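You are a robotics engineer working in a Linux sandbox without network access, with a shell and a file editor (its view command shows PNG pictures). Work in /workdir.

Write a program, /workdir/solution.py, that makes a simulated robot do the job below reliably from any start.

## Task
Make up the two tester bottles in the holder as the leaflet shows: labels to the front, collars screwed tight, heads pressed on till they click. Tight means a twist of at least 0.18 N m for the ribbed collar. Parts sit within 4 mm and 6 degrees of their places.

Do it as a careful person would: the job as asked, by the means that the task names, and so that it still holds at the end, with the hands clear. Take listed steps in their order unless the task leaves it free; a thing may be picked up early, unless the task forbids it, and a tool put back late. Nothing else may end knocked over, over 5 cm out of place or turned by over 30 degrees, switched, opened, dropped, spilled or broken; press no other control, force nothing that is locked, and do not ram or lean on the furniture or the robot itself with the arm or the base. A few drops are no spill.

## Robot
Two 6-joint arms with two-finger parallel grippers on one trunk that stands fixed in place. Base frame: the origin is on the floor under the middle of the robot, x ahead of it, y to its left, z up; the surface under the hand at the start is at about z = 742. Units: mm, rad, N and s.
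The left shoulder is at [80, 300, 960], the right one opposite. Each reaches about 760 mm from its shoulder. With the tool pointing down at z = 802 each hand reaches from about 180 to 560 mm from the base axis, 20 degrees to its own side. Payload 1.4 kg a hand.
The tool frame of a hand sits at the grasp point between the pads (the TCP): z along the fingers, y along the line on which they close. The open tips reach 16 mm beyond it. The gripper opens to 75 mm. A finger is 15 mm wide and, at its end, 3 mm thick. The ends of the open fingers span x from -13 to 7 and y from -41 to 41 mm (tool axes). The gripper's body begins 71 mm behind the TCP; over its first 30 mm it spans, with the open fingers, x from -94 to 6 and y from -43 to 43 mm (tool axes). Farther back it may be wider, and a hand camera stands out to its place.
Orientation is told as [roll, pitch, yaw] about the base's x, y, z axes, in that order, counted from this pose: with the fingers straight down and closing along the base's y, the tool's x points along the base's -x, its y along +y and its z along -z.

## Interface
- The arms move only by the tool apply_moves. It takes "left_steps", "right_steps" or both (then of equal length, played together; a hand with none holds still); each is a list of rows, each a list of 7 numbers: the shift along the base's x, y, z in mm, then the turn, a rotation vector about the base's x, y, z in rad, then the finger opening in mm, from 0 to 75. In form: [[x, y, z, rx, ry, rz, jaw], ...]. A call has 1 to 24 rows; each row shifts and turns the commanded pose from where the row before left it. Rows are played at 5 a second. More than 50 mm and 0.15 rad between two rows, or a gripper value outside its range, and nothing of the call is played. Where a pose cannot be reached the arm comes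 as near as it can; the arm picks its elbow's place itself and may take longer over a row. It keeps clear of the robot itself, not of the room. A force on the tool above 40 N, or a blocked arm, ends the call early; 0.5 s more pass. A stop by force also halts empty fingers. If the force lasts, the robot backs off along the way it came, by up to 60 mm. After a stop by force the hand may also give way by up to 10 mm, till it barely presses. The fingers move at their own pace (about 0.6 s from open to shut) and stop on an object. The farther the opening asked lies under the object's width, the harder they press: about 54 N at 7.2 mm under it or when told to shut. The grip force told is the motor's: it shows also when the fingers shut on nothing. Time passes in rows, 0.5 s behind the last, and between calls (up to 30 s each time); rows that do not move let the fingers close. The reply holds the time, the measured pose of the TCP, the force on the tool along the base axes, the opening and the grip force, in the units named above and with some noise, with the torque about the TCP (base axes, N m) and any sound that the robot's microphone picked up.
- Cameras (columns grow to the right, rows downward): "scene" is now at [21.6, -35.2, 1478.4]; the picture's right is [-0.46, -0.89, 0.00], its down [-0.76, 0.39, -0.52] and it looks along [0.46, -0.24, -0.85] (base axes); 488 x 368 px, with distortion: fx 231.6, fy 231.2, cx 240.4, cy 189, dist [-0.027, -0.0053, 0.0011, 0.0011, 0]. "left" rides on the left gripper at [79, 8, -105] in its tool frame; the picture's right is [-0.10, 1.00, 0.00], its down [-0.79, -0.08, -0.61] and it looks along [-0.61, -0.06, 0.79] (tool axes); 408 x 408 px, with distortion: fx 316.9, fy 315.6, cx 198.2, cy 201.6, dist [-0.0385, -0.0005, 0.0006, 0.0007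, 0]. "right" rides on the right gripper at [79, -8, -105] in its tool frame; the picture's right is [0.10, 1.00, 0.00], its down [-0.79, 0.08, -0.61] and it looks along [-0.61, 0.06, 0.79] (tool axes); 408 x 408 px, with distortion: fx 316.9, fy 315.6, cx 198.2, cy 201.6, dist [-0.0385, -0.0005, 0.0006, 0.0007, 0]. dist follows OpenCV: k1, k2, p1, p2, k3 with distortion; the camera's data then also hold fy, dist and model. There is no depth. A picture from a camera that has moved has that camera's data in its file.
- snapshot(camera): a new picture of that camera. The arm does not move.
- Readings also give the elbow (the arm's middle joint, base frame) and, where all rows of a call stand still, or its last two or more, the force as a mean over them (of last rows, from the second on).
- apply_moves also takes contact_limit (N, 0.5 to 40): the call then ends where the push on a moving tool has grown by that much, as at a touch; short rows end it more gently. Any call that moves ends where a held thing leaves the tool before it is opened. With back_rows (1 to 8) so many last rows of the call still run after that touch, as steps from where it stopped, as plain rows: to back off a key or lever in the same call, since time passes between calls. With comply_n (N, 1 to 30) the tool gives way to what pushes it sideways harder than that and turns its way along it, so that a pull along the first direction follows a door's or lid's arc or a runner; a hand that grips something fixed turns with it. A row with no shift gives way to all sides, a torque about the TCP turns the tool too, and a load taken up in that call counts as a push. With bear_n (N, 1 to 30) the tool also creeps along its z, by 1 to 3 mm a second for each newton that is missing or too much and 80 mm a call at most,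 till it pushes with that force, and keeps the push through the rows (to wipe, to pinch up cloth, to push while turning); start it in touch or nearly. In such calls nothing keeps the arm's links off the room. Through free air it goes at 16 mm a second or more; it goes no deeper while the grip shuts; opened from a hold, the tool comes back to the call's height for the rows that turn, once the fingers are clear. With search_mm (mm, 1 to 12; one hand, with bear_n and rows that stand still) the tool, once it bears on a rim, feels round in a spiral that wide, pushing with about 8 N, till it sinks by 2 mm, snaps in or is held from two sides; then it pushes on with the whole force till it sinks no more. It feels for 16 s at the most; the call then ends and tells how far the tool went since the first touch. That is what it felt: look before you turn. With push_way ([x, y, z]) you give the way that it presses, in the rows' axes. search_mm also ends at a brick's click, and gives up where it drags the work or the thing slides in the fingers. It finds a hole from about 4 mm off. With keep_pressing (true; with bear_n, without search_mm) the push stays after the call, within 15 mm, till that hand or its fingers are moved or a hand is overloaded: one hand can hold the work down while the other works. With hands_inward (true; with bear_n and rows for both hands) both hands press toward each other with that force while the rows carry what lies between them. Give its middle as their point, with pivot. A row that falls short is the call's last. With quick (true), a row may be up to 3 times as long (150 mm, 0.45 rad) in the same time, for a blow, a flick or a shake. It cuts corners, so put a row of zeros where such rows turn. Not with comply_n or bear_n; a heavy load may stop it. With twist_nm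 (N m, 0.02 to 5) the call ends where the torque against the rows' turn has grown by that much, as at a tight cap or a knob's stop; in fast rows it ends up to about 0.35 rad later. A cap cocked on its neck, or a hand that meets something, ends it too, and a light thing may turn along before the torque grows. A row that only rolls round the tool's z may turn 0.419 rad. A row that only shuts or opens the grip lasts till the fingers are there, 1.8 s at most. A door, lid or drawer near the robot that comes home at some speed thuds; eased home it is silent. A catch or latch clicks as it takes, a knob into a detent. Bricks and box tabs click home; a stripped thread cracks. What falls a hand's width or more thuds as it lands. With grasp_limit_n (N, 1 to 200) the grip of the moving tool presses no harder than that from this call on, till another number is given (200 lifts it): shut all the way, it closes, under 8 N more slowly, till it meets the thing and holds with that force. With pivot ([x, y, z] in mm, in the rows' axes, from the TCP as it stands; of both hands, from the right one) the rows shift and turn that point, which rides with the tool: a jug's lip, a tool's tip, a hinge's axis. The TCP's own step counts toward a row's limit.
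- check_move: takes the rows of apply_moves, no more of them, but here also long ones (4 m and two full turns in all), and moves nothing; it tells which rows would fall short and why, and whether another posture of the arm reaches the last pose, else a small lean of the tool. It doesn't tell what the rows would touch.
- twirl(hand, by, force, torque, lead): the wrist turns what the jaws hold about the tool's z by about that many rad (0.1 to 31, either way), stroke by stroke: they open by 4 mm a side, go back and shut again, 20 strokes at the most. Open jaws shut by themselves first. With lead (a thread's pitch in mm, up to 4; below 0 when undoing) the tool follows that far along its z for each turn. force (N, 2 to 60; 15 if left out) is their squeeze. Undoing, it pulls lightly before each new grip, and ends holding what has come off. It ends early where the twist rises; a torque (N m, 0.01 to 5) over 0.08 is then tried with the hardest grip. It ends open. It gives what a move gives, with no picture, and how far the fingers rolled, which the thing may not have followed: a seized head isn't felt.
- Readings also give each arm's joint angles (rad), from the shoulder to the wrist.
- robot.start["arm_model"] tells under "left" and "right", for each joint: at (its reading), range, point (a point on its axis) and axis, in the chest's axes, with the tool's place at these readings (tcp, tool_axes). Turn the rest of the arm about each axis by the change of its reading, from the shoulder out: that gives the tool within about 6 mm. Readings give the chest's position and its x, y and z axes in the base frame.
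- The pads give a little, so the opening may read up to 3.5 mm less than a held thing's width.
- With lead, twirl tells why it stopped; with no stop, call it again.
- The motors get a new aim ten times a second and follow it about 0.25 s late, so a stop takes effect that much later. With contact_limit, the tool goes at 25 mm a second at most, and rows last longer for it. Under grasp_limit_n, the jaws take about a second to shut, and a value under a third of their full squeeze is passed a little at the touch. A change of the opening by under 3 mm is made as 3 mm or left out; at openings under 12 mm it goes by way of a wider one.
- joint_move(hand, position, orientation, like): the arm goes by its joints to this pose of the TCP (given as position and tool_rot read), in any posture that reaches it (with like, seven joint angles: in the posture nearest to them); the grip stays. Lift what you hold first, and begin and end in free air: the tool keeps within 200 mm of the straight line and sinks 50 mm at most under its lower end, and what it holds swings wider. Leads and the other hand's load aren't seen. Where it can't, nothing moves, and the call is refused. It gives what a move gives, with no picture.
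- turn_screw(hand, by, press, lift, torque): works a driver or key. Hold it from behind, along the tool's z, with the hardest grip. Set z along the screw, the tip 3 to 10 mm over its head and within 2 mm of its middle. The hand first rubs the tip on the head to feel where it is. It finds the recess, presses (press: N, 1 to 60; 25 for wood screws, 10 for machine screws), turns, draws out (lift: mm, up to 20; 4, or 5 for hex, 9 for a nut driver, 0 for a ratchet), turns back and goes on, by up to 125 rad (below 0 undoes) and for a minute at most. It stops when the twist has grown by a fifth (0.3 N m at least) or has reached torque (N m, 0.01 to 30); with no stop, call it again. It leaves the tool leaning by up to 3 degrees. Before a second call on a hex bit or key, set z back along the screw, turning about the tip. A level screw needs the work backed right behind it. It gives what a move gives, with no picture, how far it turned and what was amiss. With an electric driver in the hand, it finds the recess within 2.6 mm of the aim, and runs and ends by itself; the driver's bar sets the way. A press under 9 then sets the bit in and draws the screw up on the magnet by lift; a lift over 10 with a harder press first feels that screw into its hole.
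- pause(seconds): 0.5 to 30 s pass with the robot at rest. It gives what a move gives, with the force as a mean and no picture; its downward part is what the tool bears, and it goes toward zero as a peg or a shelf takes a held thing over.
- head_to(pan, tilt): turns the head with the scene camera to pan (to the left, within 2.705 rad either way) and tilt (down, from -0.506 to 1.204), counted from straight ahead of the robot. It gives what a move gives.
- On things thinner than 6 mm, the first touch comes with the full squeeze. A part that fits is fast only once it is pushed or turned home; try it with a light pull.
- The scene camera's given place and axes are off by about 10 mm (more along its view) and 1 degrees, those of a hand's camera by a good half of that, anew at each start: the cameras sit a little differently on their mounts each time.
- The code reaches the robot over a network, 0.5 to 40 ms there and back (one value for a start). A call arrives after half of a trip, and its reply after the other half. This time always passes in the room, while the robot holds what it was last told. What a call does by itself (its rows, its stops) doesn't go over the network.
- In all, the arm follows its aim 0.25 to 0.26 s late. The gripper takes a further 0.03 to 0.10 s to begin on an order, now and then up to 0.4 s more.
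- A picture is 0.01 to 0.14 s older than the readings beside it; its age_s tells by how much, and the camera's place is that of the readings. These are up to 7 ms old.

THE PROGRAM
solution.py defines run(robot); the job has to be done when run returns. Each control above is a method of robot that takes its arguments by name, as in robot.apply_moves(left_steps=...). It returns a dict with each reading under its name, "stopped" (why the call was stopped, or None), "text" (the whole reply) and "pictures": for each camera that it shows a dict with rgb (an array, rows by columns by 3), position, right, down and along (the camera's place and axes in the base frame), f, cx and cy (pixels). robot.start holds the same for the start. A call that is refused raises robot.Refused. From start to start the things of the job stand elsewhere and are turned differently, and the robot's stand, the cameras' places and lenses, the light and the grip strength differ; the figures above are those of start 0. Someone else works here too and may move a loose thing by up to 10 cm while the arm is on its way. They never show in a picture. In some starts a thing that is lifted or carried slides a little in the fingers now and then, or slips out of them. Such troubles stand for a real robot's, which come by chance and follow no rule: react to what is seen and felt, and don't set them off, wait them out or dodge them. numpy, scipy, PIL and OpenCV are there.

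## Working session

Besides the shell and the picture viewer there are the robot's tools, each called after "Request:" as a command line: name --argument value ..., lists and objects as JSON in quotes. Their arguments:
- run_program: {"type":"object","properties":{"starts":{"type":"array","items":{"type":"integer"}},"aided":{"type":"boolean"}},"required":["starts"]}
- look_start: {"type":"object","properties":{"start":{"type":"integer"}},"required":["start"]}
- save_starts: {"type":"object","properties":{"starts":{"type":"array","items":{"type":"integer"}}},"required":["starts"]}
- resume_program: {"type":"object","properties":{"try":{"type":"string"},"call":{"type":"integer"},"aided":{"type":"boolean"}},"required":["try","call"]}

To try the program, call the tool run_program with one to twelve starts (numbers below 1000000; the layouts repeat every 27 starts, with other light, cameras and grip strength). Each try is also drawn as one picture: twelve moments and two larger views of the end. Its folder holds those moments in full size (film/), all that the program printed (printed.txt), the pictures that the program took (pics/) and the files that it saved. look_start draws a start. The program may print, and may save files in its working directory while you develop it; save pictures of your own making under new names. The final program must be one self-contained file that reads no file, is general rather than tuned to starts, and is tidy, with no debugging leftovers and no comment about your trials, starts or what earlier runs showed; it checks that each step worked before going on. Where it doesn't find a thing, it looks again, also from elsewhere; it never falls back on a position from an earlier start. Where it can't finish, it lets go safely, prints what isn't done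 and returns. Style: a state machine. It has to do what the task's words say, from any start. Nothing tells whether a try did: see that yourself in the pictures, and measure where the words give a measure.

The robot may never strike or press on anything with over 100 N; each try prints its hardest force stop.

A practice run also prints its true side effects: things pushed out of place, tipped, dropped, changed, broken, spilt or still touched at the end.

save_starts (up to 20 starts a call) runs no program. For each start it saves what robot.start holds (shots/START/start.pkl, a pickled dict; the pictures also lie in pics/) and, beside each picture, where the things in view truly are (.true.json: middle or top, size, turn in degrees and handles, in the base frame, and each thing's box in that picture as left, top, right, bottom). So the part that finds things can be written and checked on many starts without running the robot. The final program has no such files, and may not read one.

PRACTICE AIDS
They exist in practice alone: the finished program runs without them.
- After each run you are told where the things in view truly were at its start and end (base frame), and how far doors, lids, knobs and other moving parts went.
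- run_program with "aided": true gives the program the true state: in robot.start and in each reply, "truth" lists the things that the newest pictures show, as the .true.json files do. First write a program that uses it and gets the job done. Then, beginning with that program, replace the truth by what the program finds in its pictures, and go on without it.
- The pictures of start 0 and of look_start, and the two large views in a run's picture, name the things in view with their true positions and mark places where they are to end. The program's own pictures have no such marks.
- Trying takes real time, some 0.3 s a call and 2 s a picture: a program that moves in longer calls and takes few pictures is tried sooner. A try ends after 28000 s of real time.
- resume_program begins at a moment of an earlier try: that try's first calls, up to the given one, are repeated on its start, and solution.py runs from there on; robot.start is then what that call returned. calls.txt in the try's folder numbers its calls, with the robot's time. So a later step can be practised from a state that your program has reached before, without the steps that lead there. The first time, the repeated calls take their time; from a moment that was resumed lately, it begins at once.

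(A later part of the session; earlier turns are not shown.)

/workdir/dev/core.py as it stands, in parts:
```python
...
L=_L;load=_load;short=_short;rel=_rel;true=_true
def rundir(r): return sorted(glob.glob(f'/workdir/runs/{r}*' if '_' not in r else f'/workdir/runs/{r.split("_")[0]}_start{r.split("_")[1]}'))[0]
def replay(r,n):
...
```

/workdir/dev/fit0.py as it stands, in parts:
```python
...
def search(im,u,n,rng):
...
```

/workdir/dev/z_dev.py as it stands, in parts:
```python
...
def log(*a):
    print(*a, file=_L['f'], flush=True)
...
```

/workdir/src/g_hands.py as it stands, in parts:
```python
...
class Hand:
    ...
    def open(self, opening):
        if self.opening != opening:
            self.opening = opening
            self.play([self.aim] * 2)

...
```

Request:
run_program --starts '[3]' --aided true

```text
start 3: the program ran to its end; ended at 352 s after 295 calls; force stops 0; side effects: tester collar2 is still touched; picture: runs/009_start3/film.png
truly, at the start (base frame, mm): green bottle middle [513.0, 99.0, 837.0], turned -90.0 degrees; green neck ring middle [457.0, 159.0, 763.0], turned 156.0 degrees; pump middle [523.0, -308.0, 862.0], turned -90.0 degrees; pink bottle middle [513.0, 199.0, 837.0], turned -90.0 degrees; pink neck ring middle [415.0, 93.0, 763.0], turned -1.0 degrees; ribbed collar middle [435.0, -264.0, 767.0], turned -90.0 degrees; pump head middle [422.0, -366.0, 768.0], turned -90.0 degrees; ribbed collar middle [435.0, -316.0, 767.0], turned -90.0 degrees; pump head middle [421.0, -416.0, 768.0], turned -90.0 degrees; pump board middle [475.0, -343.0, 833.0], turned -90.0 degrees; bottle board middle [473.0, 149.0, 753.0], turned -90.0 degrees; bottle holder middle [443.0, -83.0, 775.0], turned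 -89.0 degrees; orange towel middle [667.0, 377.0, 775.0], its own corners [[717.0, 260.0, 750.0], [622.0, 385.0, 752.0], [707.0, 418.0, 786.0], [704.0, 301.0, 791.0]], 17% lying open; teal t-shirt middle [704.0, -541.0, 777.0], its own corners (two of the hem, then the upper outer ends) [[768.0, -558.0, 750.0], [737.0, -471.0, 750.0], [706.0, -445.0, 750.0], [750.0, -622.0, 750.0]], the middle of its top edge [604.0, -523.0, 751.0], 20% lying open; tester leaflet middle [751.0, -16.0, 881.0], turned -90.0 degrees
truly, at the end (base frame, mm): green bottle middle [447.0, -32.0, 841.0], turned -89.0 degrees; green neck ring middle [449.0, -32.0, 895.0], turned 123.0 degrees; pump middle [448.0, -32.0, 866.0], turned -49.0 degrees; pink bottle middle [449.0, -133.0, 841.0], turned -88.0 degrees; pink neck ring middle [448.0, -132.0, 895.0], turned -30.0 degrees; pump middle [448.0, -132.0, 866.0], turned -59.0 degrees; ribbed collar middle [435.0, -264.0, 767.0], turned -90.0 degrees; pump head middle [422.0, -366.0, 768.0], turned -90.0 degrees; ribbed collar middle [449.0, -32.0, 922.0], turned -131.0 degrees; pump head middle [421.0, -416.0, 768.0], turned -90.0 degrees; bottle holder middle [443.0, -83.0, 775.0], turned -89.0 degrees; bottle board middle [473.0, 149.0, 753.0], turned -90.0 degrees; tester leaflet middle [751.0, -16.0, 881.0], turned -90.0 degrees; pump board middle [475.0, -343.0, 833.0], turned -90.0 degrees
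ution.py", line 1492, in run
    self.advance()
    ~~~~~~~~~~~~^^
  File "solution.py", line 1723, in _advance
    _adv(job)
    ~~~~^^^^^
  File "solution.py", line 1495, in advance
    self.state = getattr(self, self.state.name.lower())()
                 ~~~~~~~~~~~~~~~~~~~~~~~~~~~~~~~~~~~~~~^^
  File "solution.py", line 1625, in insert
    raise Trouble("blocked")
<run_path>.Trouble: blocked
```

```bash
cd /workdir; cat > lg.sh <<'EOF'
#!/bin/bash
# lg.sh RUN from to [calls]: log section, pictures reduced to the working part
python3 - "$@" <<'P'
import sys,re,glob
r=sys.argv[1];d=sorted(glob.glob(f'/workdir/runs/{r}*' if '_' not in r else f'/workdir/runs/{r.split("_")[0]}_start{r.split("_")[1]}'))[0]
N=['grbo','pibo','grri','piri','pu0','pu1','co0','co1','he0','he1'];on=False;i=-1
for l in open(d+'/log.txt'):
    m=re.match(r'== \w+ step(-?\d+)',l)
    if m: i=int(m[1])
    if on and re.search(sys.argv[3],l): break
    on=on or re.search(sys.argv[2],l)
    if not on: continue
    if l.startswith('   ') and len(sys.argv)<5 and not l.startswith('    ^'): continue
    if l.startswith('  p') and i>=0: l=re.sub(r' (ho|bobo|pubo|grbo|pibo|grri|piri|pu\d|co\d|he\d)(\d+:\d+)',lambda m:m[0] if m[1] in(N[i],N[i%2] if i>1 else 'ho',N[4+i%2] if i>5 else '') else '',l)
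    print(re.sub(r'\[ ','[',re.sub(r'(?<=\S) +',' ',l.rstrip()))[:330])
P
EOF
chmod +x lg.sh; ./lg.sh 009 'PICK step0' 'PICK step1';./lg.sh 009 'PICK step2' 'PICK step3';./lg.sh 009 'PICK step4' 'PICK step5'; ./lg.sh 009 'PICK step6' 'INSERT'; ./lg.sh 009 'INSERT step6' Traceb c
```

```text
== PICK step0 green bottle call36 cpu10
  p17 l ho43:98 grbo302:87 T[3. 0.6 2.1] T[2.2 -0.1 2.1]
  p18 l ho32:96 grbo352:89 T[3.1 0.6 1.9] T[2.5 -0.2 1.8]
  p19 l ho26:99 grbo388:90 T[3.2 0.7 1.5] T[2.5 -0.2 1.4]
  p20 l ho8:93 grbo373:80 inhand[-1.1 0.1 7.5] a[-35.4 0.2] T[9.1 -2. -0.5] T[2.5 -0.2 1.4]
== ALIGN step0 green bottle call47 cpu11
  p21 r ho769:80 grbo176:35 seat[-0.2 -1.5 53.9] ax[-0.1 0. ] yaw-0.3 btilt0.1 inhand[-1.1 0.1 7.5] a[-35.4 0.2] T[9. -2.4 -1.5]/2 T[2.4 -0.3 1.7]
  p22 l ho121:89 grbo371:81 seat[-3.1 -1.2 53.5] ax[0.6 -0.2] yaw-0.3 btilt0.1 inhand[-1.3 0.1 8.1] a[-35.8 0.2] T[7.2 -2.6 -0.9]/2 T[2.5 -0.3 2.6]
  p22 l grbo370:82 seat[-3.7 -0.8 52.8] ax[1.3 -0.6] yaw-0.4 btilt0.1 inhand[-1.9 0.1 9.4] a[-36.4 0.2] T[7.6 -2.8 -1.6]/2 T[2.5 -0.3 2.6]
  p23 r ho767:81 grbo184:32 seat[-3.1 -1.2 53.5] ax[0.6 -0.2] yaw-0.3 btilt0.1 inhand[-1.3 0.1 8.1] a[-35.8 0.2] T[7.2 -2.7 -0.9]/2 T[2.5 -0.4 2.7]
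  p23 r grbo172:98 seat[-9.3 4. 57.5] ax[1.7 -1.3] yaw-0.1 btilt0.1 inhand[-0.5 0.4 2.6] a[-37. -0.2] T[2.5 0.8 3.1]/2 T[2.5 -0.4 2.7]
  p24 l ho135:89 grbo372:72 seat[-0.2 0.5 42.4] ax[0.1 -0.3] yaw1.8 btilt0.1 inhand[-0.1 0.6 3.3] a[-36.9 -0.5] T[3.5 1. 3.3]/1 T[2.7 -0.3 2.9]
  p24 l grbo361:76 seat[-2.9 3. 42.8] ax[1.1 -1.1] yaw3.0 btilt0.1 inhand[-0.1 0.8 2.9] a[-37.9 -0.7] T[2.2 2.3 3.7]/1 T[2.7 -0.3 2.9]
  p25 r ho757:79 grbo200:94 seat[0.1 0.3 42.4] ax[0. -0.2] yaw1.1 btilt0.1 inhand[-0.2 0.5 3.5] a[-36.8 -0.4] T[3.7 0.9 3.4]/1 T[2.7 -0.3 3. ]
== INSERT step0 green bottle call55 cpu14
  p26 l ho154:89 grbo371:73 seat[-1.1 -0.5 36.7] ax[0.4 -0. ] yaw1.2 btilt0.1 inhand[-0.2 0.6 3.4] a[-37. -0.5] T[3.3 1.2 2.8]/1 T[2.9 -0.4 3.2]
  p26 l grbo362:77 seat[-3.6 1.8 37.1] ax[1.3 -0.8] yaw2.1 btilt0.1 inhand[-0.1 0.8 2.8] a[-37.8 -0.7] T[1.9 2.5 3.2]/1 T[2.9 -0.4 3.2]
  p27 r ho751:80 grbo200:91 seat[-1.3 -0.7 36.7] ax[0.5 0. ] yaw0.9 btilt0.1 inhand[-0.2 0.5 3.2] a[-37. -0.4] T[3.2 1.1 2.9]/1 T[2.8 -0.4 3.2]
  p28 l ho208:80 grbo368:73 seat[0.4 2.5 21.5] ax[0.2 -0.6] yaw0.9 btilt0.1 inhand[-0.1 0.6 3.1] a[-37.3 -0.6] T[3.5 1.6 3.8] T[2.9 -0.3 3.3]
  p28 l grbo362:75 seat[-1.2 4.1 21.7] ax[0.9 -1.1] yaw1.6 btilt0.1 inhand[-0.1 0.8 2.9] a[-37.9 -0.7] T[2.7 2.4 4. ] T[2.9 -0.3 3.3]
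  p29 r ho752:81 grbo210:85 seat[1.3 1.7 21.3] ax[-0. -0.3] yaw0.3 btilt0.1 inhand[-0.2 0.5 3.3] a[-37.1 -0.5] T[4. 1. 3.6] T[2.9 -0.4 3.3]
  p29 r grbo212:91 seat[0.8 0.8 21.3] ax[0.2 -0. ] yaw-1.7 btilt0.1 inhand[-0.3 0.5 3.4] a[-37.1 -0.2] T[3.9 0.6 3.5] T[2.9 -0.4 3.3]
  p30 l ho250:90 grbo370:70 seat[1.5 1.9 1.4] ax[-0.2 -0.2] yaw1.9 btilt0.1 inhand[-0.2 0.6 3.5] a[-37. -0.4] T[3.8 0.6 3.6] T[2.8 -0.2 3.2]
  p30 l grbo362:75 seat[-1.2 4.6 1.8] ax[0.7 -1.1] yaw3.3 btilt0.1 inhand[-0.1 0.7 2.9] a[-37.9 -0.8] T[2.4 2. 4. ] T[2.8 -0.2 3.2]
  p31 r ho751:80 grbo183:82 seat[1.1 2.2 1.4] ax[-0.1 -0.3] yaw2.1 btilt0.1 inhand[-0.2 0.5 3.2] a[-37.1 -0.5] T[3.6 0.6 3.7] T[2.8 -0.3 3.3]
  p31 r grbo187:93 seat[1.1 1.3 1.5] ax[-0.1 0. ] yaw-0.4 btilt0.1 inhand[-0.2 0.4 3.1] a[-37. -0.2] T[3.5 0.2 3.8] T[2.8 -0.3 3.3]
== RELEASE step0 green bottle call64 cpu16
  p32 l ho183:89 grbo293:87 seat[-0. 0.5 0.2] ax[-0.1 0. ] yaw-0.6 btilt0.1 T[2.6 0.5 3.4] T[2.8 -0.2 3.3]
  p33 r ho752:80 grbo225:89 seat[0.4 0.3 0.1] ax[-0.2 0.1] yaw-0.6 btilt0.1 T[2.9 0.1 3.2] T[2.9 -0.4 3.1]
== CHOOSE step0 green bottle call68 cpu17
== PICK step2 green ring call105 cpu24
  p51 l grri184:99 T[0.8 1.8 4. ] T[0.7 2. 4. ]
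  p52 l grri194:99 T[1. 2. 4.] T[0.9 2.3 4.1]
  p53 l grri190:95 T[1.9 1.8 3.6] T[1.6 2.1 3.6]
  p54 l grri194:89 inhand[0.2 0.1 9.8] a[-28.2 0.2] T[2.2 2.4 3.3] T[2.1 2.2 3.8]
== ALIGN step2 green ring call118 cpu25
  p55 r grbo276:80 grri68:100 seat[-0.4 0.9 44.5] ax[-0.3 -0.2] btilt0.1 inhand[0.5 0.1 9.3] a[-28.4 0.2] T[1.5 2. 3.9]/1 T[2. 2.2 3.4]
  p56 l grbo269:79 grri192:76 seat[0.3 1.1 44.3] ax[0.1 -0.5] btilt0.1 inhand[0.5 0. 9.4] a[-28.7 0.4] T[2.2 2. 3.7]/1 T[1.9 2. 3.3]
  p56 l grri191:78 seat[0.5 0.9 44.2] ax[0.3 -0.4] btilt0.1 inhand[0.3 0. 9.6] a[-28.8 0.6] T[2.4 1.8 3.5]/1 T[1.9 2. 3.3]
  p57 r grbo276:80 grri68:100 seat[0.2 1.3 44.4] ax[0.1 -0.5] btilt0.1 inhand[0.6 0. 9.2] a[-28.8 0.4] T[1.9 2.1 3.7]/1 T[1.7 1.9 3.3]
  p58 l grbo249:79 grri196:82 seat[0.1 -0.6 33.3] ax[0.3 -0.3] btilt0.1 inhand[0.6 0. 9.3] a[-28.9 0.4] T[1.7 2. 4.5]/1 T[1.6 1.7 3.2]
  p58 l grri191:82 seat[0.3 -0.8 33.1] ax[0.3 -0.2] btilt0.1 inhand[0.4 0. 9.6] a[-28.9 0.5] T[2. 1.8 4.3]/1 T[1.6 1.7 3.2]
  p59 r grbo260:82 grri67:85 seat[0.2 -0.6 33. ] ax[0.2 -0.3] btilt0.1 inhand[0.6 0. 9.3] a[-28.9 0.4] T[1.7 0.9 4.3]/1 T[1.4 1.6 3.2]
== INSERT step2 green ring call126 cpu28
  p60 l grbo282:77 grri185:82 seat[-0.3 -0.4 25.5] ax[0.3 -0.4] btilt0.1 inhand[0.5 0. 9.4] a[-29.1 0.4] T[1.9 1.1 3.7] T[1.1 1.6 3.2]
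  p60 l grri181:83 seat[-0.3 -0.5 25.4] ax[0.4 -0.4] btilt0.1 inhand[0.5 0. 9.4] a[-29.1 0.4] T[1.9 1. 3.6] T[1.1 1.6 3.2]
  p61 r grbo226:83 grri52:84 seat[-0.5 -0.2 25.7] ax[0.4 -0.4] btilt0.1 inhand[0.6 0. 9.2] a[-29.1 0.4] T[1.6 1.2 4. ] T[1.1 1.6 3.3]
  p61 r grri59:77 seat[-0.5 -0.3 25.9] ax[0.4 -0.4] btilt0.1 inhand[0.5 -0.1 9. ] a[-29. 0.4] T[1.6 1.1 4.2] T[1.1 1.6 3.3]
  p62 l grbo343:79 grri164:91 seat[-0.2 -0.5 15.2] ax[0.1 -0. ] btilt0.1 inhand[0.6 0.1 9.2] a[-29.1 0.5] T[0.7 1.1 3.4]/1 T[0.8 1.7 3.2]
  p63 r grbo222:83 grri47:79 seat[-0.3 -0.5 15.3] ax[0.1 -0. ] btilt0.1 inhand[0.6 0.1 9.1] a[-29.1 0.5] T[0.6 1.1 3.6]/1 T[0.7 1.7 3.3]
  p63 r grri52:74 seat[-0.2 -0.7 15.4] ax[-0.1 0.3] btilt0.1 inhand[0.4 -0. 9.1] a[-28.8 0.6] T[0.6 1. 3.7]/1 T[0.7 1.7 3.3]
  p64 l grbo352:85 grri137:91 seat[-0.3 -0.6 1.3] ax[0.5 -0.3] btilt0.1 inhand[0.8 0. 9.2] a[-29.7 0.6] T[0.4 0.9 3.6]/1 T[0.5 1.5 3.3]
  p65 r grbo208:85 grri51:82 seat[-0.3 -0.6 1.4] ax[0.4 -0.1] btilt0.1 inhand[0.8 0. 9.1] a[-29.6 0.6] T[0.2 0.9 3.8]/1 T[0.4 1.5 3.4]
  p65 r grri60:73 seat[0.1 -0.3 1.2] ax[-1.1 -1.4] btilt0.1 inhand[0.8 0.2 9.3] a[-29.4 -1.3] T[0.5 1.1 3.6]/1 T[0.4 1.5 3.4]
== RELEASE step2 green ring call135 cpu31
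  p66 l grbo280:85 grri123:84 seat[-1.1 0.5 -0.3] ax[0.2 -0. ] btilt0.1 T[-0.7 1.8 5. ] T[0.2 1.4 3.3]
  p67 r grbo244:87 grri45:78 seat[-0.1 -0.5 -1.4] ax[0.1 0. ] btilt0.1 T[0.4 1. 4. ] T[0.4 1.5 3.4]
== CHOOSE step2 green ring call139 cpu31
== PICK step4 pump call176 cpu39
  p85 r pu0172:87 T[-4.5 0.3 4.5] T[-3.1 1.7 3.9]
  p86 r pu0208:95 T[-4.4 0.3 4.5] T[-3.1 1.8 3.9]
  p87 r pu0222:96 T[-4.1 0.5 4.5] T[-3. 1.9 3.9]
  p88 r pu0226:81 inhand[0.5 -0. 4.5] a[-42.3 -0.1] T[-1.7 1.4 4.5] T[-3. 1.9 3.9]
== ALIGN step4 pump call190 cpu40
  p89 l grbo267:91 pu070:84 seat[-4.2 -4. 161.3] ax[1.8 1.5] btilt0.0 inhand[-0.3 0. 5.3] a[-44. -0.] T[-2.6 1.7 5.4]/2 T[-3.5 2.2 4.1]
  p90 r pu0225:91 seat[-4.1 -3.9 161.1] ax[1.9 1.6] btilt0.0 inhand[-0.4 0. 5.4] a[-44.1 0. ] T[-2.3 2. 5.2]/2 T[-3.5 2.2 4.1]
  p91 l grbo267:91 pu070:81 seat[-4.4 -4.2 161.2] ax[2.1 1.7] btilt0.0 inhand[-0.5 0.1 5.5] a[-44.3 0. ] T[-2.9 2.3 5.4]/2 T[-4.1 2.6 4.3]
  p91 l pu010:60 inhand[19.2 0.4 7.4] a[-55.4 -0.3] T[-37.9 -20.9 -2.4]/2 T[-4.1 2.6 4.3]
  p92 r pu0225:85 seat[2.3 -0.2 152.1] ax[-0.4 -0.1] btilt0.0 inhand[-0.6 0. 5.6] a[-44.2 0. ] T[-2.2 1.4 6.5] T[-4.1 2.6 4.3]
  p92 r pu0223:85 seat[3.1 0.4 152.1] ax[-0.6 -0.3] btilt0.0 inhand[-0.7 0. 5.8] a[-44. 0.] T[-1.8 1.8 6.4] T[-4.1 2.6 4.3]
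  p93 l grbo267:91 pu080:90 seat[1.9 -0.4 151.4] ax[-0.2 0. ] btilt0.0 inhand[-0.7 0. 5.8] a[-44.3 0. ] T[-2.9 1.7 5.9] T[-4.8 2.9 4.5]
  p94 r pu0225:86 seat[-0.2 0.4 153.2] ax[0.1 -0.1] btilt0.0 inhand[-0.7 0. 5.8] a[-44.2 0. ] T[-3.6 2.3 4.7] T[-4.8 2.9 4.5]
  p95 l grbo267:91 pu078:85 seat[-0.5 0.1 153.3] ax[0.2 0. ] btilt0.0 inhand[-0.7 0. 5.8] a[-44.3 0. ] T[-4.3 2.3 5. ] T[-5.3 3.1 4.8]
== INSERT step4 pump call207 cpu43
  p96 r pu0225:81 seat[-1.9 -0.8 143. ] ax[0.3 0.1] btilt0.0 inhand[-0.7 -0. 5.8] a[-44.2 0. ] T[-4.6 2.5 5.8] T[-5.3 3.1 4.8]
  p96 r pu0230:68 seat[12.6 10.2 143.2] ax[-4.8 -3.8] btilt0.0 inhand[-0.1 -0. 6.2] a[-39.9 -0.3] T[1.7 7.3 5.5] T[-5.3 3.1 4.8]
  p97 l grbo261:91 pu078:86 seat[-2.3 -1.2 143. ] ax[0.4 0.2] btilt0.0 inhand[-0.8 -0. 5.9] a[-44.3 0. ] T[-5.2 2.4 6. ] T[-5.9 3.2 5. ]
  p98 r grbo37:96 pu0223:85 seat[-0.9 0.1 74. ] ax[0.1 -0.3] btilt0.0 inhand[-0.8 -0. 5.9] a[-44.2 0. ] T[-5.2 3.1 5. ] T[-5.6 3.4 5. ]
  p99 l grbo261:91 pu0116:88 seat[-0.7 0.2 74.4] ax[-0.1 -0.4] btilt0.0 inhand[-0.8 -0. 5.8] a[-44.1 0. ] T[-6. 3.3 5.7] T[-6.4 3.7 5.4]
  p100 r grbo220:96 pu0138:88 seat[0. -0.9 0.3] ax[0. 0.] btilt0.0 inhand[-0.6 0. 5.8] a[-44.1 -0.1] T[-6. 3.6 5.7] T[-6.3 3.5 5.4]
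  p101 l grbo244:95 pu043:81 seat[-0.2 -1.1 0.4] ax[0. 0.] btilt0.0 inhand[-0.5 -0. 5.6] a[-44.1 -0.1] T[-6.7 3.7 6. ] T[-6.8 3.7 5.6]
  p101 l pu043:79 seat[0.8 -0.5 0.3] ax[-0.3 -0.2] btilt0.0 inhand[-0.5 -0.1 5.6] a[-43.8 -0.1] T[-6.2 3.9 5.9] T[-6.8 3.7 5.6]
== RELEASE step4 pump call216 cpu46
  p102 r grbo88:87 pu0128:92 seat[0.7 -0.3 -0.1] ax[0. -0.] btilt0.0 T[-5.5 4.4 5.4] T[-6.6 3.8 5.5]
  p103 l grbo244:93 pu081:79 seat[0.1 -1. 0.3] ax[-0. -0.] btilt0.0 T[-6.8 4. 6.1] T[-7.1 4. 5.9]
== CHOOSE step4 pump call220 cpu46
== PICK step6 collar call263 cpu52
  p123 r grbo38:97 co0135:81 T[-8.8 -0.4 7.1] T[-6.3 1. 6.8]
  p124 r grbo19:100 co0137:82 T[-6.1 -0.1 7.1] T[-4.7 1.1 6.8]
  p125 r co0128:86 T[-5.8 -0.1 7.1] T[-4.5 1.1 6.7]
  p126 r co0156:90 inhand[-0.2 0.1 6.1] a[-28.6 0.2] T[-5.9 0.4 8. ] T[-4.3 1.4 6.8]
== ALIGN step6 collar call277 cpu54
  p127 l grbo211:87 pu083:83 co058:94 seat[-2. 2.1 65.6] ax[0. 0.1] btilt0.1 inhand[-0.3 0.2 6.2] a[-28.6 0.5] T[-2.9 0.6 7.1]/1 T[-4.3 1.3 6.5]
  p128 r grbo123:79 pu0145:74 co0159:94 seat[-2.4 3. 65.2] ax[-0.1 -0.1] btilt0.1 inhand[-0.4 -0.1 6.5] a[-28.4 0.3] T[-3.3 1.4 6.9]/1 T[-4.1 1.3 6.7]
  p129 l grbo211:87 pu083:83 co059:94 seat[-2.7 2.8 65.4] ax[0.1 0.1] btilt0.1 inhand[-0.3 -0.1 6.3] a[-28.6 0.3] T[-3.5 1.2 7. ]/1 T[-4.1 1.3 6.5]
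  p130 r grbo143:87 pu0134:81 co0155:94 seat[0.7 -0.1 57.7] ax[-0.1 -0. ] btilt0.1 inhand[-0.4 -0.1 6.4] a[-28.4 0.2] T[-3. 1.2 7.2]/1 T[-4. 1.2 6.5]
  p131 l grbo211:87 pu083:83 co057:93 seat[0.6 -0.2 57.9] ax[0.1 -0.1] btilt0.1 inhand[-0.3 -0.1 6.3] a[-28.5 -0. ] T[-3.1 1.1 7.3]/1 T[-4. 1.3 6.4]
== INSERT step6 collar call286 cpu58
   c287 t346 r n3 d[-0.4 0.6 -7.9] r[-0.2 -0.1 -0.2] j0 -> [444.6 -33.3 971.7] F[1. 0.3 1.6] M[-0.04, 0.01, -0.02] g31.3/16.5
  p132 r grbo174:88 pu0118:71 co0158:92 seat[0.6 0.4 49.8] ax[0.1 -0.1] btilt0.1 inhand[-0.3 -0.1 6.4] a[-28.5 -0.1] T[-3. 1.7 7.2]/1 T[-3.9 1.2 6.5]
  p133 l grbo211:87 pu071:79 co058:88 seat[0.5 0.4 49.8] ax[0.3 -0.2] btilt0.1 inhand[-0.3 -0.1 6.4] a[-28.5 -0.2] T[-3.1 1.7 7.3]/1 T[-3.9 1.2 6.5]
   c290 t349 r n6 d[-0.7 0.7 -22.9] r[-0.1 -0.2 0.1] j0 -> [444.2 -33.6 949.5] F[3.2 1.8 1.5] M[-0.05, 0.06, 0.02] g31.3/16.8
  p134 r grbo231:91 pu096:82 co0139:89 seat[0.4 0.1 27.6] ax[-0.3 -0.5] btilt0.1 inhand[-0.3 -0.1 6.5] a[-28.3 -0.2] T[-3.1 1.3 6.8] T[-3.7 1.1 6.2]
  p135 l grbo211:87 pu047:75 co050:66 seat[0.2 -0. 27.6] ax[-0.4 -0.3] btilt0.1 inhand[-0.1 -0.1 6.3] a[-28.3 0. ] T[-2.2 1.2 7.8] T[-3.6 1.2 6.2]
  p135 l co043:91 seat[0.3 -0.7 27. ] ax[-2. -0.4] btilt0.1 inhand[0.6 -0.5 6.5] a[-27.1 0.8] T[-2.4 0.5 7.3] T[-3.6 1.2 6.2]
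   c293 t352 r n7 d[0.6 0.5 -25.9] r[-0.3 1.9 -0. ] j0 -> [447.3 -33.7 928.6] F[0.9 0.3 7.9] M[-0.08, 0.08, -0.02] g31.3/16.4
      lag [-2.6 0.8 -5.5] [1.8 11.2 0.4 5.1 -6.5 5. ]
  p136 r grbo233:64 pu059:87 co0124:90 seat[2.5 0.8 6.7] ax[0.6 0.5] btilt0.1 inhand[-0.1 -0.1 6.2] a[-28.7 0.3] T[-2.9 1.3 6.6]/1 T[-3.8 0.3 6.9]/1
  p137 l grbo181:69 co037:87 seat[2.1 0.6 7. ] ax[1. 0.4] btilt0.1 inhand[0.1 -0.1 5.9] a[-28.9 0.1] T[-3.3 1.1 6.9]/1 T[-3.8 0.3 6.9]/1
!! Trouble blocked
```

```bash
cd /workdir && ls && wc -l src/*.py dev/*.py && cat mk.sh lg.sh ed.py
```

```text
dev
ed.py
lg.sh
mk.sh
pics
runs
shots
solution.py
src
start0
tab.py
   181 src/a_geometry.py
   252 src/b_shapes.py
   142 src/c_vision.py
   349 src/d_world.py
   116 src/e_finder.py
   225 src/f_planner.py
   104 src/g_hands.py
    60 src/h_eyes.py
   204 src/j_job.py
    44 dev/ba0.py
    27 dev/core.py
    30 dev/e1.py
    33 dev/e2.py
    47 dev/e3.py
    37 dev/e4.py
    35 dev/exlib.py
    58 dev/fing.py
   175 dev/fit0.py
    46 dev/fitshape.py
    13 dev/fr.py
    13 dev/fs1.py
    15 dev/fs2.py
    40 dev/kerr.py
    58 dev/kin.py
    16 dev/mont.py
    53 dev/ortho.py
     9 dev/ov.py
     6 dev/show0.py
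    12 dev/t2.py
    33 dev/t3.py
    18 dev/t4.py
     9 dev/t5.py
     7 dev/t_ik.py
    41 dev/truecam.py
    97 dev/z_dev.py
    14 dev/zoom.py
  2619 total
#!/bin/bash
# mk.sh [extra python lines | file]
cd /workdir; { for f in src/[a-y]_*.py; do cat $f; echo; done; cat dev/z_dev.py; for a in "$@"; do if [ -f "$a" ]; then cat "$a"; else echo "$a"; fi; done; } > solution.py; python3 -c "import solution"
#!/bin/bash
# lg.sh RUN from to [calls]: log section, pictures reduced to the working part
python3 - "$@" <<'P'
import sys,re,glob
r=sys.argv[1];d=sorted(glob.glob(f'/workdir/runs/{r}*' if '_' not in r else f'/workdir/runs/{r.split("_")[0]}_start{r.split("_")[1]}'))[0]
N=['grbo','pibo','grri','piri','pu0','pu1','co0','co1','he0','he1'];on=False;i=-1
for l in open(d+'/log.txt'):
    m=re.match(r'== \w+ step(-?\d+)',l)
    if m: i=int(m[1])
    if on and re.search(sys.argv[3],l): break
    on=on or re.search(sys.argv[2],l)
    if not on: continue
    if l.startswith('   ') and len(sys.argv)<5 and not l.startswith('    ^'): continue
    if l.startswith('  p') and i>=0: l=re.sub(r' (ho|bobo|pubo|grbo|pibo|grri|piri|pu\d|co\d|he\d)(\d+:\d+)',lambda m:m[0] if m[1] in(N[i],N[i%2] if i>1 else 'ho',N[4+i%2] if i>5 else '') else '',l)
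    print(re.sub(r'\[ ','[',re.sub(r'(?<=\S) +',' ',l.rstrip()))[:330])
P
def sub(p,*pairs):
    p='/workdir/'+p;s=open(p).read()
    for a,b in zip(pairs[::2],pairs[1::2]):
        assert a in s,(p,a);s=s.replace(a,b)
    open(p,'w').write(s)
def cut(p,a,b,new):
    p='/workdir/'+p;s=open(p).read();i=s.index(a);j=s.index(b,i) if b else len(s);open(p,'w').write(s[:i]+new+s[j:])
```

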